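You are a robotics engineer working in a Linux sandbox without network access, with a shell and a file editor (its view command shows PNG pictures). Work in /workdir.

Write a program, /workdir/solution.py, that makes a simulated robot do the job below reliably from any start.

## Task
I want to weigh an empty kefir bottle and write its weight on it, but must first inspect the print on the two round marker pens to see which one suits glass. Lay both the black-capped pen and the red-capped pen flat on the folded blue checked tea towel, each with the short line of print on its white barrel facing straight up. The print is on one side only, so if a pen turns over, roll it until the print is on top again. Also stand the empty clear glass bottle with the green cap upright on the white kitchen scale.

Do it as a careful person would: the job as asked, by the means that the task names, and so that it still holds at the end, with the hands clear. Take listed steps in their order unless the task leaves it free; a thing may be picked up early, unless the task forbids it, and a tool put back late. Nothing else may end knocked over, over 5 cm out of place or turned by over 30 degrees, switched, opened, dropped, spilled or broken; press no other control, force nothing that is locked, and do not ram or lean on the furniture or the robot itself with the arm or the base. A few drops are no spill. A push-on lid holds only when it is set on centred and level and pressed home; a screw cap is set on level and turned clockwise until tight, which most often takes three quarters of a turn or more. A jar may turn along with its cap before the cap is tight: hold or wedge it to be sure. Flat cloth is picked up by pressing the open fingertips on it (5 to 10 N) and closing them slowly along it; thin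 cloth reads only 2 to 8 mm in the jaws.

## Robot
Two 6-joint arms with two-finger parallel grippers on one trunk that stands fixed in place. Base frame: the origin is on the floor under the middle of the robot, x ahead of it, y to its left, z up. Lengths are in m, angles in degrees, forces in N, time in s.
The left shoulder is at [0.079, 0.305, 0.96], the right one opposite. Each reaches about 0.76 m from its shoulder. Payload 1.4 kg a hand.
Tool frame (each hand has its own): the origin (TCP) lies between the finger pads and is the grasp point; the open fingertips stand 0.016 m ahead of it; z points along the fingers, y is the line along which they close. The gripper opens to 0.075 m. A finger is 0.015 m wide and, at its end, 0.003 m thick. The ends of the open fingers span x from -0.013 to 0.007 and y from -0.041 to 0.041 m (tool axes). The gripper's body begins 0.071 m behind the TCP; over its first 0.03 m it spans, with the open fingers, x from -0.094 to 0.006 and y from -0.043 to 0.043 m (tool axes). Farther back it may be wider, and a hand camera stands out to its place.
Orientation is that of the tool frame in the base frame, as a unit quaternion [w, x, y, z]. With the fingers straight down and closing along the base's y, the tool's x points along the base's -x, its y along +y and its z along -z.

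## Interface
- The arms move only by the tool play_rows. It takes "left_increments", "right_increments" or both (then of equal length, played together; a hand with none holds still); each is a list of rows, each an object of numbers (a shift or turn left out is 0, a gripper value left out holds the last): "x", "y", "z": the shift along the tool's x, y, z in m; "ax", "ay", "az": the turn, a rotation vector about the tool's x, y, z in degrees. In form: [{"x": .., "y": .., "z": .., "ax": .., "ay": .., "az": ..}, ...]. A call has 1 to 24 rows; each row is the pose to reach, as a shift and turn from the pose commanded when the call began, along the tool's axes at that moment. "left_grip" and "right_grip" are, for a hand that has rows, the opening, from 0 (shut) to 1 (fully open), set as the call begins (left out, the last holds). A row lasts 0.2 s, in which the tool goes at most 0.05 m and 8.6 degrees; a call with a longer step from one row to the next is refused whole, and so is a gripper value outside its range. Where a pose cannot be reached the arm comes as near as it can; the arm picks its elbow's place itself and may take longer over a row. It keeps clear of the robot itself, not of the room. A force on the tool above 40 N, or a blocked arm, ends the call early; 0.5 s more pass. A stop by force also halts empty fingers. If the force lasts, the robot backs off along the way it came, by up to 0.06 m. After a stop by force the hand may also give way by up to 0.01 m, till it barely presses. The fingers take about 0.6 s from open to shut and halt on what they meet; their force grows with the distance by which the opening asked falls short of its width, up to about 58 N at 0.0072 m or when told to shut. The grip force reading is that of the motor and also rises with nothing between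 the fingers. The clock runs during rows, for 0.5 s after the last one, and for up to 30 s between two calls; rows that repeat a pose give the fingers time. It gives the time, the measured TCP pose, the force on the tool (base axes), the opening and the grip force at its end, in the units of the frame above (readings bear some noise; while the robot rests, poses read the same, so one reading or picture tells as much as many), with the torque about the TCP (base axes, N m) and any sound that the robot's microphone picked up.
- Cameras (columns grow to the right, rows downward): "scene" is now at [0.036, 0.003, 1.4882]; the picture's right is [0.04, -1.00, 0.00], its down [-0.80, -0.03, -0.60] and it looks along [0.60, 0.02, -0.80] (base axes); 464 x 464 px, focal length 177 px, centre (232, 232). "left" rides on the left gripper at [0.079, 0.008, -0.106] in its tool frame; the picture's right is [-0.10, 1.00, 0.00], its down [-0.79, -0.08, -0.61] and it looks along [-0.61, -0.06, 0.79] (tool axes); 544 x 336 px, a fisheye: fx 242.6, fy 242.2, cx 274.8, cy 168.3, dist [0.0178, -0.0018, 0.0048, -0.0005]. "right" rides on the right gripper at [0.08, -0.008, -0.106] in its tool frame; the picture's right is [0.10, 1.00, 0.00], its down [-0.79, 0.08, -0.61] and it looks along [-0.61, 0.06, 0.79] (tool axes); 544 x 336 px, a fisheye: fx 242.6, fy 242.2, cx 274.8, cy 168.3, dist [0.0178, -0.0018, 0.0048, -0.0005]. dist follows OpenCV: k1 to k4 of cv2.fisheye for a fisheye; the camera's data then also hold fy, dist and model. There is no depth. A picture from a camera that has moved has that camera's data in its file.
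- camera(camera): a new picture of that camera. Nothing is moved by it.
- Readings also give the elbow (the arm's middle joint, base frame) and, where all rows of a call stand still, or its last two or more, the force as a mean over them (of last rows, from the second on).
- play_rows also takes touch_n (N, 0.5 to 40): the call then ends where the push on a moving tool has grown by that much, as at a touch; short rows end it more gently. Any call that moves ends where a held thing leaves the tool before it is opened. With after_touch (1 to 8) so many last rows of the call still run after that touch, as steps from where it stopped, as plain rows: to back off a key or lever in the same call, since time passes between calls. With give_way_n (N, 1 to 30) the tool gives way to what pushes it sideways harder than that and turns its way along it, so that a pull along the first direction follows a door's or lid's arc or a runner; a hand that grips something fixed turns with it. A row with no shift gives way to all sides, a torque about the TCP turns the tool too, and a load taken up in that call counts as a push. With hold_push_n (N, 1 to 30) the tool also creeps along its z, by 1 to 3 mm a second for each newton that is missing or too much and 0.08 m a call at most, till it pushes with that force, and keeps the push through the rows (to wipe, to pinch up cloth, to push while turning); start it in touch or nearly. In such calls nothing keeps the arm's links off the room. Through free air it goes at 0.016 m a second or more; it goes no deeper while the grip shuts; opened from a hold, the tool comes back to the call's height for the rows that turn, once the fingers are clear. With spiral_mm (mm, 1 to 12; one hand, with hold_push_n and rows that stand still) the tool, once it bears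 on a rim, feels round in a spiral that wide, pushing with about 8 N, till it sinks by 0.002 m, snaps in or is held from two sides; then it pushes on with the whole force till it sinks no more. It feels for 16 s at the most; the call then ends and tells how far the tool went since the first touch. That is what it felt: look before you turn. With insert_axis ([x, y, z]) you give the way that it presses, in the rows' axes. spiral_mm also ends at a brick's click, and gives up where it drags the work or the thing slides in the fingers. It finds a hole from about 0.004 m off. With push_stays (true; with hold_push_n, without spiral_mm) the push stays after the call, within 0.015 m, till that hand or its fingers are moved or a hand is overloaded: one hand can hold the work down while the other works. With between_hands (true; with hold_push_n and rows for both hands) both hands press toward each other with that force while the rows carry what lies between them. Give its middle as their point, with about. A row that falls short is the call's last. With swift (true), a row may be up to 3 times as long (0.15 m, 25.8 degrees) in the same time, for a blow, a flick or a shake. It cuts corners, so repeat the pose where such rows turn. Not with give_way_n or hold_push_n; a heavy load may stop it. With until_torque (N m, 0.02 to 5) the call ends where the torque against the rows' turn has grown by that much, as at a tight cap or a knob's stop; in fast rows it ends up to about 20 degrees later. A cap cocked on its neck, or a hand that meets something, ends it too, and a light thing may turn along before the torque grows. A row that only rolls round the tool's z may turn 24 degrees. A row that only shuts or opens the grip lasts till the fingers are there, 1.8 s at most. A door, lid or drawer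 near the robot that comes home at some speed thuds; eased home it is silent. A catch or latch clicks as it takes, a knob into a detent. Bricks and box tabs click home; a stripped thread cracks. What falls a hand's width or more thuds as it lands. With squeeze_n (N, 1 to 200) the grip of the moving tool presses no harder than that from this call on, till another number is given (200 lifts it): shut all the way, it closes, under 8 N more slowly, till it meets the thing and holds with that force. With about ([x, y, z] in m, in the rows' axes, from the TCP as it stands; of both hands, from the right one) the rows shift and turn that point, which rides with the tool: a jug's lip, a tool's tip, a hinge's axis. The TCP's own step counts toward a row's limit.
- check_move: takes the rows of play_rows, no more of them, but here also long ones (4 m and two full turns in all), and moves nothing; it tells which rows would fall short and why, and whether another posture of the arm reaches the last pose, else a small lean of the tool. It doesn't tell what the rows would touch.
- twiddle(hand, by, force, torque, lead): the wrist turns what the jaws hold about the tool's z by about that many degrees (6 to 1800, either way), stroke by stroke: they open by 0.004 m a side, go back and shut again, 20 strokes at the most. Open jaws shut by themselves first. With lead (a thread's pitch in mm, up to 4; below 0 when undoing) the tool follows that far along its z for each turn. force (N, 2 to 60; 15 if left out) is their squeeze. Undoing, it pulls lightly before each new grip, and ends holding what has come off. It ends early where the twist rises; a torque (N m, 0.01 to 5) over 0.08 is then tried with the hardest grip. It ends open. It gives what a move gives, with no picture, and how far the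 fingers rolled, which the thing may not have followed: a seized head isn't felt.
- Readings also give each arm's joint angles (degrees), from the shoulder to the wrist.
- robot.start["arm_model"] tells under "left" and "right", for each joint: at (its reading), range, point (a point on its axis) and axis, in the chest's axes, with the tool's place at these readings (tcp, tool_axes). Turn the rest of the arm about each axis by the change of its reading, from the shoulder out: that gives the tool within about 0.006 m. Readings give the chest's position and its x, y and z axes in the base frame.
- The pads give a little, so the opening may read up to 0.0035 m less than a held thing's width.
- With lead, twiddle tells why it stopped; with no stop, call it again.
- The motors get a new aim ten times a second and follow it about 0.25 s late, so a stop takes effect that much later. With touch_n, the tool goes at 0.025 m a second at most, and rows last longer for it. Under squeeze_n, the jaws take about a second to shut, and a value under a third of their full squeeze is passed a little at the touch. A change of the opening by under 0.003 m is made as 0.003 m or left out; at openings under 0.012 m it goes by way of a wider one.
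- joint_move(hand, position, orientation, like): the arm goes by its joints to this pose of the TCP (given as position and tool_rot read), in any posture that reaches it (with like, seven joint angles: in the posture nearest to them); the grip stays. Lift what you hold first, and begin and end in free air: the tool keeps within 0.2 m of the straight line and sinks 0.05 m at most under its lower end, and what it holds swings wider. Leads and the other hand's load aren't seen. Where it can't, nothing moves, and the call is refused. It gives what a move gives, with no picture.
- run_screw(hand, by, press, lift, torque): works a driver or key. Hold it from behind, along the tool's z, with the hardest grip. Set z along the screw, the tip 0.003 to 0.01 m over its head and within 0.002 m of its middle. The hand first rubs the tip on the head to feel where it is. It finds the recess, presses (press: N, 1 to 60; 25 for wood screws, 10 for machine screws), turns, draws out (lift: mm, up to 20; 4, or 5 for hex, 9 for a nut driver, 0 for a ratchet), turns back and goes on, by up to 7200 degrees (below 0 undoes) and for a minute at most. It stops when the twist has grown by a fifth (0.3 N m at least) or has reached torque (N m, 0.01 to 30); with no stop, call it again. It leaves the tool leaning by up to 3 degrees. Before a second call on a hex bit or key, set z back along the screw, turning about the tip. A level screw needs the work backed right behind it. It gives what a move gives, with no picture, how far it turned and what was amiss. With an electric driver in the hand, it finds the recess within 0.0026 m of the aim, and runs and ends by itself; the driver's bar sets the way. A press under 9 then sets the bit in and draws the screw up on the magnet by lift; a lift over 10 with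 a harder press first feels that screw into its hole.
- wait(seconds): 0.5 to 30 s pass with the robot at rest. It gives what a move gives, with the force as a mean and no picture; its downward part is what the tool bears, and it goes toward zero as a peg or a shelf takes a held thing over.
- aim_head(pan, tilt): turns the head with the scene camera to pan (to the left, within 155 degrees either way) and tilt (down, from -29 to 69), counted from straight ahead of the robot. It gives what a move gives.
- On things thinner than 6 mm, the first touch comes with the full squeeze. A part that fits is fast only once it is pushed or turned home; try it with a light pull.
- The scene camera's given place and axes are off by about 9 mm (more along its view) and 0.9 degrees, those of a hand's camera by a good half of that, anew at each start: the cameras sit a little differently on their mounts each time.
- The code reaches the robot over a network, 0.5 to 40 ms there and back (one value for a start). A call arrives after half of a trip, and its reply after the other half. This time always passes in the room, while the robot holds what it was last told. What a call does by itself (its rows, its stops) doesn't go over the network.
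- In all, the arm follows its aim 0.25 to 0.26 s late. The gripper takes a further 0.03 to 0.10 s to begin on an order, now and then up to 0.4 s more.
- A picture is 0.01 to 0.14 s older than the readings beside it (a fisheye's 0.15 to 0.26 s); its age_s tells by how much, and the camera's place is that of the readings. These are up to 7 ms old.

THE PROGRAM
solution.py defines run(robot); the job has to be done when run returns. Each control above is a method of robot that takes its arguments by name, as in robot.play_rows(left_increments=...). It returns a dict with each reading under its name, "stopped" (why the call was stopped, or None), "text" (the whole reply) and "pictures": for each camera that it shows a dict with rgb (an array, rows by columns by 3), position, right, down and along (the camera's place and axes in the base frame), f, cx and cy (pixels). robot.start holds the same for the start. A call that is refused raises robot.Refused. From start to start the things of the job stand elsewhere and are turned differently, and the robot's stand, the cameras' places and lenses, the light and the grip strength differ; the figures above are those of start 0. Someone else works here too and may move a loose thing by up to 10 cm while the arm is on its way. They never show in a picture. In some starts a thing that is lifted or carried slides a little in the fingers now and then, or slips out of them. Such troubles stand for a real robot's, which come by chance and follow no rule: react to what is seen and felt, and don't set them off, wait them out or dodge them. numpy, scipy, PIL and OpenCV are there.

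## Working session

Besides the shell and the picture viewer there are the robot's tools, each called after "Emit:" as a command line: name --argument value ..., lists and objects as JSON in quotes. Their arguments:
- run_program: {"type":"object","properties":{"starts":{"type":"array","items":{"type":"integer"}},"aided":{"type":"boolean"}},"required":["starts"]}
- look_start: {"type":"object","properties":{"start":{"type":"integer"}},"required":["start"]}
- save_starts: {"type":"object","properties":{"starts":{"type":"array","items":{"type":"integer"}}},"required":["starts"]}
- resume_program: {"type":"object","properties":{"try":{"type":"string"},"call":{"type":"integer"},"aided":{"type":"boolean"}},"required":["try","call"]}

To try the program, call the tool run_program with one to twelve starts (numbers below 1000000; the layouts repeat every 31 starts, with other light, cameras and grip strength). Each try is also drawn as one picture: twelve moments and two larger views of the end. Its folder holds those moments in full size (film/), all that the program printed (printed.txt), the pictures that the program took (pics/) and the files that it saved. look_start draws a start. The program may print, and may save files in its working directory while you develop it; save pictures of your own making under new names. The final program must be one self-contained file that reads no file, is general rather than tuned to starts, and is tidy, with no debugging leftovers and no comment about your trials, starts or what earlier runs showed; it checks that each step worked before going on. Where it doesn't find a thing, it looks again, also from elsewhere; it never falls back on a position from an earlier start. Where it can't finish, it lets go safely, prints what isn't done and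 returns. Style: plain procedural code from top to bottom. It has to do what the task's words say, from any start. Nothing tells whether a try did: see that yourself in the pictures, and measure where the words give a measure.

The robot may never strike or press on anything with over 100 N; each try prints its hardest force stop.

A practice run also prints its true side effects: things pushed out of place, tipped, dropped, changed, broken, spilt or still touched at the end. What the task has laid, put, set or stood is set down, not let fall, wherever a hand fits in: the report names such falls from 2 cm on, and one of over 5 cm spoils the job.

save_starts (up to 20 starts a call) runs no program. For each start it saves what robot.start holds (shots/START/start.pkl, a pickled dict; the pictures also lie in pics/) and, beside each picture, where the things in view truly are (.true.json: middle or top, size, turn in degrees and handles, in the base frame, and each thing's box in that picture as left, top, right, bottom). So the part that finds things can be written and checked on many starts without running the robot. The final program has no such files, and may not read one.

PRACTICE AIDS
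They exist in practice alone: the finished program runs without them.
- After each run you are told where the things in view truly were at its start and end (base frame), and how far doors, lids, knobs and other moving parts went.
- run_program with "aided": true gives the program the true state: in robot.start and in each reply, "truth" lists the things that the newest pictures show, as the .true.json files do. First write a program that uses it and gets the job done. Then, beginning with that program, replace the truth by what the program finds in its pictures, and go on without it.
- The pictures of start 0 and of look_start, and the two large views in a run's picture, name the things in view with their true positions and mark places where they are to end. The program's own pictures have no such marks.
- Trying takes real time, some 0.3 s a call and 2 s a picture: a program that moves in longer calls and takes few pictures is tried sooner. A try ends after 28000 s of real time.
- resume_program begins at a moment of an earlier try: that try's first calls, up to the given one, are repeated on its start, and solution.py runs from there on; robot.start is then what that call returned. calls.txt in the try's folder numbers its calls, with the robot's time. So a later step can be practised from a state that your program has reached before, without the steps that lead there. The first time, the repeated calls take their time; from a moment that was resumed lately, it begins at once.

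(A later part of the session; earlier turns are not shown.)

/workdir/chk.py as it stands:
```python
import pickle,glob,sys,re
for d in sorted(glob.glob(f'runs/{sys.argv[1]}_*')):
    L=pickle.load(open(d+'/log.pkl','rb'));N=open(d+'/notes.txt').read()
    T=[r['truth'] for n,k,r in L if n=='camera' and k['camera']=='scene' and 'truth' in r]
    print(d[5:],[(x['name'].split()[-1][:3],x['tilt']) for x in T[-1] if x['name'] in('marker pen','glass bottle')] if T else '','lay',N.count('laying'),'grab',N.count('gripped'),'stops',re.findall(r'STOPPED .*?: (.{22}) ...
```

Emit:
run_program --starts '[102,104,106,110,112,113,114,120]' --aided true

```text
start 102: the program ran to its end; ended at 316 s after 190 calls; force stops 0; side effects: none; picture: runs/014_start102/film.png
truly, at the start (base frame, m): marker pen middle [0.397, -0.209, 0.919], turned -129.0 degrees; folded tea towel middle [0.57, -0.113, 0.918], turned -5.0 degrees; marker pen middle [0.4, 0.086, 0.919], turned 160.0 degrees; glass bottle middle [0.589, 0.059, 1.023], turned -72.0 degrees; kitchen scale pan top [0.538, 0.22, 0.928], turned -90.0 degrees; kitchen scale tare button middle [0.434, 0.165, 0.929], slid to -0.0 (shut 0.0, open 0.002); kitchen scale middle [0.52, 0.22, 0.919], turned -90.0 degrees; green bottle cap middle [0.589, 0.059, 1.131], turned -72.0 degrees; top left unit drawer middle [0.577, 0.45, 0.786], slid to 0.0 (shut 0.0, open 0.475); dial middle [0.66, 0.54, 0.958], turned to 0.0 degrees (shut 0.0, open 355.0); kitchen timer middle [0.66, 0.54, 0.927], turned -80.0 degrees
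truly, at the end (base frame, m): marker pen middle [0.566, -0.132, 0.936], turned 180.0 degrees; folded tea towel middle [0.571, -0.113, 0.918], turned -5.0 degrees; marker pen middle [0.569, -0.087, 0.936], turned 180.0 degrees; glass bottle middle [0.544, 0.221, 1.041], turned -59.0 degrees; kitchen scale pan top [0.538, 0.22, 0.928], turned -90.0 degrees; wooden spoon middle [0.42, -0.85, 0.918], turned -90.0 degrees; kitchen scale middle [0.52, 0.22, 0.919], turned -90.0 degrees; green bottle cap middle [0.544, 0.221, 1.149], turned -59.0 degrees; dial middle [0.66, 0.54, 0.958], turned to 0.0 degrees (shut 0.0, open 355.0); top left unit drawer middle [0.577, 0.45, 0.786], slid to 0.0 (shut 0.0, open 0.475); kitchen timer middle [0.66, 0.54, 0.927], turned -80.0 degrees
truly, parts that move: kitchen scale tare button slides from 0 (shut) to 2 (open) mm: -0 at the start, -0 to -0 on the way, -0 at the end; top left unit drawer slides from 0 (shut) to 475 (open) mm: 0 at the start, 0 to 0 on the way, 0 at the end; dial turns from 0 (shut) to 355 (open) degrees: 0 at the start, 0 to 0 on the way, 0 at the end; left middle cupboard door turns from 0 (shut) to 108 (open) degrees: 0 at the start, 0 to 0 on the way, 0 at the end; kettle switch turns from 0 (shut) to 14 (open) degrees: 0 at the start, 0 to 0 on the way, 0 at the end

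start 104: the program ran to its end; ended at 306 s after 189 calls; force stops 0; side effects: none; picture: runs/014_start104/film.png
truly, at the start (base frame, m): marker pen middle [0.551, -0.369, 0.919], turned 144.0 degrees; folded tea towel middle [0.527, -0.168, 0.918], turned -66.0 degrees; marker pen middle [0.576, 0.006, 0.919], turned -17.0 degrees; glass bottle middle [0.712, -0.111, 1.023], turned -11.0 degrees; kitchen scale pan top [0.588, 0.17, 0.928], turned -90.0 degrees; kitchen scale tare button middle [0.484, 0.115, 0.929], slid to -0.0 (shut 0.0, open 0.002); kitchen scale middle [0.57, 0.17, 0.919], turned -90.0 degrees; top left unit drawer middle [0.627, 0.4, 0.786], slid to 0.0 (shut 0.0, open 0.475); right middle cupboard door middle [0.429, -0.499, 0.515], turned to 0.0 degrees (shut 0.0, open 108.0); wooden spoon middle [0.47, -0.9, 0.918], turned -90.0 degrees; second left unit drawer middle [0.627, 0.4, 0.641], slid to 0.0 (shut 0.0, open 0.475)
truly, at the end (base frame, m): marker pen middle [0.517, -0.184, 0.936], turned 154.0 degrees; folded tea towel middle [0.527, -0.168, 0.918], turned -66.0 degrees; marker pen middle [0.538, -0.146, 0.936], turned -25.0 degrees; glass bottle middle [0.59, 0.171, 1.041], turned 14.0 degrees; kitchen scale pan top [0.588, 0.17, 0.928], turned -90.0 degrees
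truly, parts that move: kitchen scale tare button slides from 0 (shut) to 2 (open) mm: -0 at the start, -0 to -0 on the way, -0 at the end; top left unit drawer slides from 0 (shut) to 475 (open) mm: 0 at the start, 0 to 0 on the way, 0 at the end; right middle cupboard door turns from 0 (shut) to 108 (open) degrees: 0 at the start, 0 to 0 on the way, 0 at the end; second left unit drawer slides from 0 (shut) to 475 (open) mm: 0 at the start, 0 to 0 on the way, 0 at the end; left middle cupboard door turns from 0 (shut) to 108 (open) degrees: 0 at the start, 0 to 0 on the way, 0 at the end; dial turns from 0 (shut) to 355 (open) degrees: 0 at the start, 0 to 0 on the way, 0 at the end; kettle switch turns from 0 (shut) to 14 (open) degrees: 0 at the start, 0 to 0 on the way, 0 at the end

start 106: the program ran to its end; ended at 249 s after 151 calls; force stops 0; side effects: none; picture: runs/014_start106/film.png
truly, at the start (base frame, m): marker pen middle [0.516, -0.353, 0.919], turned -6.0 degrees; folded tea towel middle [0.485, -0.117, 0.918], turned -83.0 degrees; marker pen middle [0.489, 0.05, 0.919], turned -166.0 degrees; glass bottle middle [0.661, 0.033, 1.023], turned 138.0 degrees; kitchen scale pan top [0.538, 0.22, 0.928], turned -90.0 degrees; kitchen scale middle [0.52, 0.22, 0.919], turned -90.0 degrees; top left unit drawer middle [0.577, 0.45, 0.786], slid to 0.0 (shut 0.0, open 0.475); right middle cupboard door middle [0.379, -0.449, 0.515], turned to 0.0 degrees (shut 0.0, open 108.0); second left unit drawer middle [0.577, 0.45, 0.641], slid to 0.0 (shut 0.0, open 0.475); muslin jar cover middle [0.73, -0.44, 0.91], its own corners [[0.635, -0.378, 0.91], [0.668, -0.535, 0.91], [0.825, -0.502, 0.91], [0.792, -0.345, 0.91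]], 100% lying open; small glass bowl middle [0.73, 0.17, 0.939], turned -90.0 degrees
truly, at the end (base frame, m): marker pen middle [0.493, -0.139, 0.936], turned 12.0 degrees; folded tea towel middle [0.485, -0.115, 0.918], turned -83.0 degrees; marker pen middle [0.479, -0.091, 0.936], turned -168.0 degrees; glass bottle middle [0.548, 0.224, 1.041], turned 155.0 degrees; kitchen scale pan top [0.538, 0.22, 0.928], turned -90.0 degrees; dial middle [0.66, 0.54, 0.958], turned to 0.0 degrees (shut 0.0, open 355.0); top left unit drawer middle [0.577, 0.45, 0.786], slid to 0.0 (shut 0.0, open 0.475); kitchen timer middle [0.66, 0.54, 0.927], turned -80.0 degrees; wooden spoon middle [0.42, -0.85, 0.918], turned -90.0 degrees; kitchen scale middle [0.52, 0.22, 0.919], turned -90.0 degrees
truly, parts that move: top left unit drawer slides from 0 (shut) to 475 (open) mm: 0 at the start, 0 to 0 on the way, 0 at the end; right middle cupboard door turns from 0 (shut) to 108 (open) degrees: 0 at the start, 0 to 0 on the way, 0 at the end; second left unit drawer slides from 0 (shut) to 475 (open) mm: 0 at the start, 0 to 0 on the way, 0 at the end; dial turns from 0 (shut) to 355 (open) degrees: 0 at the start, 0 to 0 on the way, 0 at the end; kitchen scale tare button slides from 0 (shut) to 2 (open) mm: -0 at the start, -0 to -0 on the way, -0 at the end; left middle cupboard door turns from 0 (shut) to 108 (open) degrees: 0 at the start, 0 to 0 on the way, 0 at the end; kettle switch turns from 0 (shut) to 14 (open) degrees: 0 at the start, 0 to 0 on the way, 0 at the end

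start 110: the program ran to its end; ended at 260 s after 158 calls; force stops 0; side effects: none; picture: runs/014_start110/film.png
truly, at the start (base frame, m): marker pen middle [0.468, -0.34, 0.919], turned -50.0 degrees; folded tea towel middle [0.446, -0.103, 0.918], turned -111.0 degrees; marker pen middle [0.535, 0.092, 0.919], turned -169.0 degrees; glass bottle middle [0.726, 0.058, 1.023], turned -27.0 degrees; kitchen scale pan top [0.538, 0.22, 0.928], turned -90.0 degrees; kitchen scale tare button middle [0.434, 0.165, 0.929], slid to -0.0 (shut 0.0, open 0.002); kitchen scale middle [0.52, 0.22, 0.919], turned -90.0 degrees; top left unit drawer middle [0.577, 0.45, 0.786], slid to 0.0 (shut 0.0, open 0.475); dial middle [0.66, 0.54, 0.958], turned to 0.0 degrees (shut 0.0, open 355.0); kitchen timer middle [0.66, 0.54, 0.927], turned -80.0 degrees
truly, at the end (base frame, m): marker pen middle [0.44, -0.129, 0.936], turned -12.0 degrees; folded tea towel middle [0.446, -0.103, 0.918], turned -111.0 degrees; marker pen middle [0.449, -0.081, 0.936], turned 168.0 degrees; glass bottle middle [0.557, 0.211, 1.041], turned -19.0 degrees; kitchen scale pan top [0.538, 0.22, 0.928], turned -90.0 degrees; dial middle [0.66, 0.54, 0.958], turned to 0.0 degrees (shut 0.0, open 355.0); kitchen timer middle [0.66, 0.54, 0.927], turned -80.0 degrees; top left unit drawer middle [0.577, 0.45, 0.786], slid to 0.0 (shut 0.0, open 0.475); kitchen scale middle [0.52, 0.22, 0.919], turned -90.0 degrees; wooden spoon middle [0.42, -0.85, 0.918], turned -90.0 degrees; green bottle cap middle [0.557, 0.211, 1.149], turned -19.0 degrees
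truly, parts that move: kitchen scale tare button slides from 0 (shut) to 2 (open) mm: -0 at the start, -0 to -0 on the way, -0 at the end; top left unit drawer slides from 0 (shut) to 475 (open) mm: 0 at the start, 0 to 0 on the way, 0 at the end; dial turns from 0 (shut) to 355 (open) degrees: 0 at the start, 0 to 0 on the way, 0 at the end; right middle cupboard door turns from 0 (shut) to 108 (open) degrees: 0 at the start, 0 to 0 on the way, 0 at the end; left middle cupboard door turns from 0 (shut) to 108 (open) degrees: 0 at the start, 0 to 0 on the way, 0 at the end; kettle switch turns from 0 (shut) to 14 (open) degrees: 0 at the start, 0 to 0 on the way, 0 at the end

start 112: the program ran to its end; ended at 245 s after 149 calls; force stops 0; side effects: none; picture: runs/014_start112/film.png
truly, at the start (base frame, m): marker pen middle [0.524, -0.291, 0.919], turned 130.0 degrees; folded tea towel middle [0.442, -0.066, 0.918], turned 143.0 degrees; marker pen middle [0.479, 0.138, 0.919], turned 4.0 degrees; glass bottle middle [0.636, 0.086, 1.023], turned -161.0 degrees; kitchen scale pan top [0.488, 0.27, 0.928], turned -90.0 degrees; kitchen scale tare button middle [0.384, 0.215, 0.929], slid to -0.0 (shut 0.0, open 0.002); kitchen scale middle [0.47, 0.27, 0.919], turned -90.0 degrees; top left unit drawer middle [0.527, 0.5, 0.786], slid to 0.0 (shut 0.0, open 0.475); small glass bowl middle [0.68, 0.22, 0.939], turned -90.0 degrees; wooden spoon middle [0.37, -0.8, 0.918], turned -90.0 degrees; green bottle cap middle [0.636, 0.086, 1.131], turned -161.0 degrees; dial middle [0.61, 0.59, 0.958], turned to 0.0 degrees (shut 0.0, open 355.0); kitchen timer middle [0.61, 0.59, 0.927], turned -80.0 degrees
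truly, at the end (base frame, m): marker pen middle [0.43, -0.088, 0.936], turned 156.0 degrees; folded tea towel middle [0.442, -0.067, 0.918], turned 143.0 degrees; marker pen middle [0.451, -0.048, 0.936], turned -24.0 degrees; glass bottle middle [0.499, 0.271, 1.041], turned -145.0 degrees; kitchen scale pan top [0.488, 0.27, 0.928], turned -90.0 degrees; kitchen scale middle [0.47, 0.27, 0.919], turned -90.0 degrees; wooden spoon middle [0.37, -0.8, 0.918], turned -90.0 degrees; green bottle cap middle [0.499, 0.271, 1.149], turned -145.0 degrees; dial middle [0.61, 0.59, 0.958], turned to 0.0 degrees (shut 0.0, open 355.0); top left unit drawer middle [0.527, 0.5, 0.786], slid to 0.0 (shut 0.0, open 0.475); kitchen timer middle [0.61, 0.59, 0.927], turned -80.0 degrees
truly, parts that move: kitchen scale tare button slides from 0 (shut) to 2 (open) mm: -0 at the start, -0 to -0 on the way, -0 at the end; top left unit drawer slides from 0 (shut) to 475 (open) mm: 0 at the start, 0 to 0 on the way, 0 at the end; dial turns from 0 (shut) to 355 (open) degrees: 0 at the start, 0 to 0 on the way, 0 at the end; left middle cupboard door turns from 0 (shut) to 108 (open) degrees: 0 at the start, 0 to 0 on the way, 0 at the end; kettle switch turns from 0 (shut) to 14 (open) degrees: 0 at the start, 0 to 0 on the way, 0 at the end

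start 113: the program ran to its end; ended at 293 s after 187 calls; force stops 0; side effects: none; picture: runs/014_start113/film.png
truly, at the start (base frame, m): marker pen middle [0.5, -0.396, 0.919], turned 115.0 degrees; folded tea towel middle [0.488, -0.186, 0.918], turned -119.0 degrees; marker pen middle [0.422, 0.078, 0.919], turned -25.0 degrees; glass bottle middle [0.716, 0.033, 1.023], turned 137.0 degrees; kitchen scale pan top [0.538, 0.22, 0.928], turned -90.0 degrees; kitchen scale tare button middle [0.434, 0.165, 0.929], slid to -0.0 (shut 0.0, open 0.002); kitchen scale middle [0.52, 0.22, 0.919], turned -90.0 degrees; top left unit drawer middle [0.577, 0.45, 0.786], slid to 0.0 (shut 0.0, open 0.475); dial middle [0.66, 0.54, 0.958], turned to 0.0 degrees (shut 0.0, open 355.0); kitchen timer middle [0.66, 0.54, 0.927], turned -80.0 degrees
truly, at the end (base frame, m): marker pen middle [0.479, -0.205, 0.936], turned 157.0 degrees; folded tea towel middle [0.488, -0.186, 0.918], turned -119.0 degrees; marker pen middle [0.499, -0.166, 0.936], turned -23.0 degrees; glass bottle middle [0.552, 0.218, 1.041], turned 146.0 degrees; kitchen scale pan top [0.538, 0.22, 0.928], turned -90.0 degrees; dial middle [0.66, 0.54, 0.958], turned to 0.0 degrees (shut 0.0, open 355.0); kitchen timer middle [0.66, 0.54, 0.927], turned -80.0 degrees; top left unit drawer middle [0.577, 0.45, 0.786], slid to 0.0 (shut 0.0, open 0.475); wooden spoon middle [0.42, -0.85, 0.918], turned -90.0 degrees; kitchen scale middle [0.52, 0.22, 0.919], turned -90.0 degrees; green bottle cap middle [0.552, 0.218, 1.149], turned 146.0 degrees
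truly, parts that move: kitchen scale tare button slides from 0 (shut) to 2 (open) mm: -0 at the start, -0 to -0 on the way, -0 at the end; top left unit drawer slides from 0 (shut) to 475 (open) mm: 0 at the start, 0 to 0 on the way, 0 at the end; dial turns from 0 (shut) to 355 (open) degrees: 0 at the start, 0 to 0 on the way, 0 at the end; right middle cupboard door turns from 0 (shut) to 108 (open) degrees: 0 at the start, 0 to 0 on the way, 0 at the end; left middle cupboard door turns from 0 (shut) to 108 (open) degrees: 0 at the start, 0 to 0 on the way, 0 at the end

start 114: the program ran to its end; ended at 256 s after 155 calls; force stops 0; side effects: none; picture: runs/014_start114/film.png
truly, at the start (base frame, m): marker pen middle [0.508, -0.324, 0.919], turned 173.0 degrees; folded tea towel middle [0.531, -0.138, 0.918], turned -98.0 degrees; marker pen middle [0.478, 0.02, 0.919], turned 149.0 degrees; glass bottle middle [0.726, -0.074, 1.023], turned -149.0 degrees; kitchen scale pan top [0.538, 0.17, 0.928], turned -90.0 degrees; kitchen scale tare button middle [0.434, 0.115, 0.929], slid to -0.0 (shut 0.0, open 0.002); kitchen scale middle [0.52, 0.17, 0.919], turned -90.0 degrees; top left unit drawer middle [0.577, 0.4, 0.786], slid to 0.0 (shut 0.0, open 0.475); dial middle [0.66, 0.49, 0.958], turned to 0.0 degrees (shut 0.0, open 355.0); kitchen timer middle [0.66, 0.49, 0.927], turned -80.0 degrees
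truly, at the end (base frame, m): marker pen middle [0.527, -0.16, 0.936], turned 167.0 degrees; folded tea towel middle [0.532, -0.138, 0.918], turned -98.0 degrees; marker pen middle [0.538, -0.117, 0.936], turned 167.0 degrees; glass bottle middle [0.539, 0.171, 1.041], turned -123.0 degrees; kitchen scale pan top [0.538, 0.17, 0.928], turned -90.0 degrees; dial middle [0.66, 0.49, 0.958], turned to 0.0 degrees (shut 0.0, open 355.0); kitchen timer middle [0.66, 0.49, 0.927], turned -80.0 degrees; top left unit drawer middle [0.577, 0.4, 0.786], slid to 0.0 (shut 0.0, open 0.475)
truly, parts that move: kitchen scale tare button slides from 0 (shut) to 2 (open) mm: -0 at the start, -0 to -0 on the way, -0 at the end; top left unit drawer slides from 0 (shut) to 475 (open) mm: 0 at the start, 0 to 0 on the way, 0 at the end; dial turns from 0 (shut) to 355 (open) degrees: 0 at the start, 0 to 0 on the way, 0 at the end; left middle cupboard door turns from 0 (shut) to 108 (open) degrees: 0 at the start, 0 to 0 on the way, 0 at the end; kettle switch turns from 0 (shut) to 14 (open) degrees: 0 at the start, 0 to 0 on the way, 0 at the end

start 120: the program ran to its end; ended at 260 s after 157 calls; force stops 0; side effects: none; picture: runs/014_start120/film.png
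truly, at the start (base frame, m): marker pen middle [0.596, -0.272, 0.919], turned -134.0 degrees; folded tea towel middle [0.483, -0.074, 0.918], turned 53.0 degrees; marker pen middle [0.403, 0.091, 0.919], turned 0.0 degrees; glass bottle middle [0.654, -0.011, 1.023], turned 103.0 degrees; kitchen scale pan top [0.538, 0.22, 0.928], turned -90.0 degrees; kitchen scale tare button middle [0.434, 0.165, 0.929], slid to -0.0 (shut 0.0, open 0.002); kitchen scale middle [0.52, 0.22, 0.919], turned -90.0 degrees; top left unit drawer middle [0.577, 0.45, 0.786], slid to 0.0 (shut 0.0, open 0.475); dial middle [0.66, 0.54, 0.958], turned to 0.0 degrees (shut 0.0, open 355.0); kitchen timer middle [0.66, 0.54, 0.927], turned -80.0 degrees
truly, at the end (base frame, m): marker pen middle [0.48, -0.097, 0.936], turned 179.0 degrees; folded tea towel middle [0.484, -0.074, 0.918], turned 53.0 degrees; marker pen middle [0.485, -0.052, 0.936], turned 0.0 degrees; glass bottle middle [0.549, 0.215, 1.041], turned 120.0 degrees; kitchen scale pan top [0.538, 0.22, 0.928], turned -90.0 degrees; wooden spoon middle [0.42, -0.85, 0.918], turned -90.0 degrees; kitchen scale middle [0.52, 0.22, 0.919], turned -90.0 degrees; dial middle [0.66, 0.54, 0.958], turned to 0.0 degrees (shut 0.0, open 355.0); top left unit drawer middle [0.577, 0.45, 0.786], slid to 0.0 (shut 0.0, open 0.475); green bottle cap middle [0.549, 0.215, 1.149], turned 120.0 degrees; kitchen timer middle [0.66, 0.54, 0.927], turned -80.0 degrees
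truly, parts that move: kitchen scale tare button slides from 0 (shut) to 2 (open) mm: -0 at the start, -0 to -0 on the way, -0 at the end; top left unit drawer slides from 0 (shut) to 475 (open) mm: 0 at the start, 0 to 0 on the way, 0 at the end; dial turns from 0 (shut) to 355 (open) degrees: 0 at the start, 0 to 0 on the way, 0 at the end; left middle cupboard door turns from 0 (shut) to 108 (open) degrees: 0 at the start, 0 to 0 on the way, 0 at the end; kettle switch turns from 0 (shut) to 14 (open) degrees: 0 at the start, 0 to 0 on the way, 0 at the end
```

```bash
cd /workdir; python3 chk.py 014; cat > ev.sh <<'E'
#!/bin/bash
# ev.sh run : story of a try
grep -E "plan (black|red)|laying|STOP|gripped|${2:-xxxx}" runs/$1/notes.txt | sed -E -e 's/0\.0000/0/g' -e 's/([ [=-])0\./\1./g' -e 's/ (hand|grip|goal|centre|heading|cost)=/ /g' | cut -c1-100
E
chmod +x ev.sh; for s in 102 104 113; do ./ev.sh 014_start$s; echo; done
```

```text
014_start102 [('pen', 0), ('pen', 0), ('bot', 0)] lay 3 grab 1 stops [] 0 locfail 3 ['cpu', '42.42'] 
014_start104 [('pen', 0), ('pen', 0), ('bot', 0)] lay 3 grab 1 stops [] 0 locfail 3 ['cpu', '37.41'] 
014_start106 [('pen', 0), ('pen', 0), ('bot', 0)] lay 2 grab 1 stops [] 0 locfail 3 ['cpu', '35.53'] 
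014_start110 [('pen', 0), ('pen', 0), ('bot', 0)] lay 2 grab 1 stops [] 0 locfail 3 ['cpu', '35.94'] 
014_start112 [('pen', 0), ('pen', 0), ('bot', 0)] lay 2 grab 1 stops [] 0 locfail 3 ['cpu', '36.5'] 
014_start113 [('pen', 0), ('pen', 0), ('bot', 0)] lay 3 grab 1 stops [] 0 locfail 3 ['cpu', '38.56'] 
014_start114 [('pen', 0), ('pen', 0), ('bot', 0)] lay 2 grab 1 stops [] 0 locfail 3 ['cpu', '35.14'] 
014_start120 [('pen', 0), ('pen', 0), ('bot', 0)] lay 2 grab 1 stops [] 0 locfail 3 ['cpu', '34.69'] 


sed: -e expression #2, char 19: unterminated 's' command
sed: -e expression #2, char 19: unterminated 's' command
sed: -e expression #2, char 19: unterminated 's' command
```

```bash
cd /workdir && sed -i 's/\[ \[=-\]/[= [-]/' ev.sh; for s in 102 104 113; do ./ev.sh 014_start$s; echo; done; for r in runs/014_*; do grep -E " (spot|slab|cap) " $r/notes.txt | grep -v "see cap" | awk '{k=$3=="cap"?"cap":$4; v=$3=="cap"?$NF:$5; if(k=="cap"){ if(v<0.8){if(v>c)c=v;n++} else if(!d||v<d)d=v} else if(!(k in m)||v<m[k])m[k]=v} END{for(k in m)printf "%s %.2f ",k,m[k]; print "cap",c,n,"other",d}'; done
```

```text
22 63.2 plan black 3.011 right [180 30 0 0] towel [.5723 -.1386 .9352] 180
45 97.3 laying .03312 .03312 lean -.03117
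53 105.4 plan black 1.174 right [180 34 0 0] towel [.5723 -.1386 .9352] 180
61 118.0 plan red 5.107 left [180 14 0 0] counter [.435 .05 .9187] 180
81 150.3 laying -1.467 .4767 lean .4667
89 159.6 plan red 3.36 right [180 34 0 0] towel [.5742 -.09297 .9352] 180
119 205.8 laying -1.077 .08689 lean .07269
127 215.1 plan red 1.832 right [180 38 0 0] towel [.5742 -.09297 .9352] 180
135 227.7 plan black 2.194 right [180 34 0 0] towel [.5742 -.139 .9352] 180
154 269.8 gripped .0338 52.8

18 44.2 plan black 2.212 right [180 26 0 0] towel [.5151 -.1793 .9352] 156
41 80.2 laying .4353 .4353 lean -.4398
48 88.1 plan black .368 right [180 22 0 0] towel [.5151 -.1793 .9352] 156
55 99.3 plan red 6.906 left [0 34 0 -.042] counter [.485 -0 .9187] 0
77 134.1 laying -1.17 .1803 lean -.1684
85 143.4 plan red 2.749 right [0 26 0 0] towel [.5338 -.1373 .9352] 336
114 186.6 laying -.2228 .2228 lean -.2187
122 196.1 plan red 1.205 right [0 26 0 0] towel [.5338 -.1373 .9352] 336
129 207.4 plan black 1.623 right [180 26 0 0] towel [.515 -.1792 .9352] 156
148 250.3 gripped .0339 55.1

16 38.7 plan black 2.024 right [180 18 0 0] towel [.4646 -.2127 .9352] 156
45 78.9 laying .0488 .0488 lean -.04647
51 85.4 plan black .08199 right [180 14 0 0] towel [.4646 -.2127 .9352] 156
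58 96.6 plan red 4.651 left [0 30 0 0] counter [.435 -.025 .9187] 0
78 128.8 laying -1.369 .3791 lean -.3797
86 138.6 plan red 1.945 right [0 22 0 0] towel [.4833 -.1707 .9352] 336
112 178.5 laying -.191 .191 lean -.1845
120 187.8 plan red .208 right [0 18 0 0] towel [.4833 -.1707 .9352] 336
127 198.9 plan black 1.114 right [180 14 0 0] towel [.4646 -.2127 .9352] 156
147 241.6 gripped .0339 50

towel 0.76 red 0.81 scale 0.91 black 0.13 cap 0.09938 8 other 1.361
towel 0.68 red 0.79 scale 0.86 black 0.81 cap 0.2532 7 other 1.548
towel 0.72 red 0.84 scale 0.91 black 0.74 cap 0.09841 7 other 1.276
towel 0.65 red 0.84 scale 0.83 black 0.74 cap 0.1359 7 other 1.359
towel 0.74 red 0.82 scale 0.85 black 0.73 cap 0.1659 7 other 1.042
towel 0.65 red 0.83 scale 0.84 black 0.83 cap 0.174 7 other 1.522
towel 0.70 red 0.83 scale 0.91 black 0.82 cap 0.2727 7 other 1.584
towel 0.70 red 0.81 scale 0.90 black 0.69 cap 0.09089 7 other 1.468
```

```bash
cd /workdir && awk '$1<=27' runs/014_start102/notes.txt | grep -vE "cap |bowl|slab|travel|ink" | sed -E -e 's/ (bot|tow)\[[^]]*\] y-?[0-9]+ t0//g' | cut -c1-140
```

```text
4 8.0 CAM scene pen[0.397, -0.209, 0.919] y-129 t0 pen[0.4, 0.086, 0.919] y160 t0
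6 10.3 CAM scene pen[0.397, -0.209, 0.919] y-129 t0 pen[0.4, 0.086, 0.919] y160 t0
6 10.3 spot black 0.4464 [0.3992 -0.2068] 228
6 10.3 spot red 0.8057 [0.4092 0.08103] 158
9 19.9 CAM left pen[0.397, -0.209, 0.919] y-129 t0 pen[0.4, 0.086, 0.919] y160 t0
9 19.9 mount left [-0.5976 -2.118 6.489] [-0.2376 -0.1834 0.1314] 0.9759
9 19.9 locate left 821 [5.829 8.814 -2.556] [2.087 3.87 -0.7563]
13 31.6 CAM right pen[0.397, -0.209, 0.919] y-129 t0 pen[0.4, 0.086, 0.919] y160 t0
13 31.6 mount right [1.519 -1.389 -2.038] [0.3986 0.2576 -0.2446] 0.8916
13 31.6 locate right 996 [1.126 -3.238 -3.662] [-0.7176 1.314 3.182]
14 36.5 level [-0.1339 -0.279]
14 36.5 locate left 816 [9.352 7.949 -2.184] [2.049 3.756 -0.7934]
14 36.5 spot red 0.8697 [0.413 0.07967] 159
14 36.5 pen [0.4073 0.08117 0.9186] 159.6 pitch 0.04488 stretch 0.9968 fit 1 roll -0.2515
14 36.5 locate right 995 [5.154 -5.468 -2.515] [-0.6457 1.265 3.116]
14 36.5 spot black 0.1265 [0.5644 -0.1904] 181
14 36.5 locate left 830 [9.428 8.63 -1.619] [2.051 3.76 -0.7916]
14 36.5 locate right 1017 [5.475 -5.916 -2.014] [-0.6472 1.261 3.115]
16 41.7 CAM scene pen[0.397, -0.209, 0.919] y-129 t0 pen[0.4, 0.086, 0.919] y160 t0
16 41.7 spot black 0.4465 [0.4034 -0.2111] 227
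16 41.7 spot red 0.8285 [0.4129 0.0797] 157
18 46.6 CAM scene pen[0.397, -0.209, 0.919] y-129 t0 pen[0.4, 0.086, 0.919] y160 t0
18 46.6 spot black 0.4477 [0.4034 -0.2111] 227
18 46.6 spot red 0.8207 [0.4129 0.07969] 158
21 56.7 CAM left pen[0.397, -0.209, 0.919] y-129 t0 pen[0.4, 0.086, 0.919] y160 t0
21 56.7 locate left 1342 [9.583 11.84 -6.48] [1.75 3.994 -0.457]
21 56.7 spot black 0.8462 [0.4008 -0.2137] 236
22 63.2 plan black cost=3.011 hand=right grip=[180 30 0.0000 0.0000] goal=towel centre=[0.5723 -0.1386 0.9352] heading=180
25 70.5 CAM right pen[0.397, -0.209, 0.919] y-129 t0 pen[0.4, 0.086, 0.919] y160 t0
25 70.5 locate right 566 [2.065 -4.506 0.7716] [-0.8773 0.2355 3.347]
25 70.5 spot black 0.907 [0.4097 -0.2054] 229
25 70.5 pen [0.4042 -0.2119 0.9186] -129.8 pitch 0.1181 stretch 1 fit 0.95 roll -0.9282
27 74.4   settle -2.672 [2.634 -0.9974 -0.3401] [0.391 -0.0675 0.4104]
```

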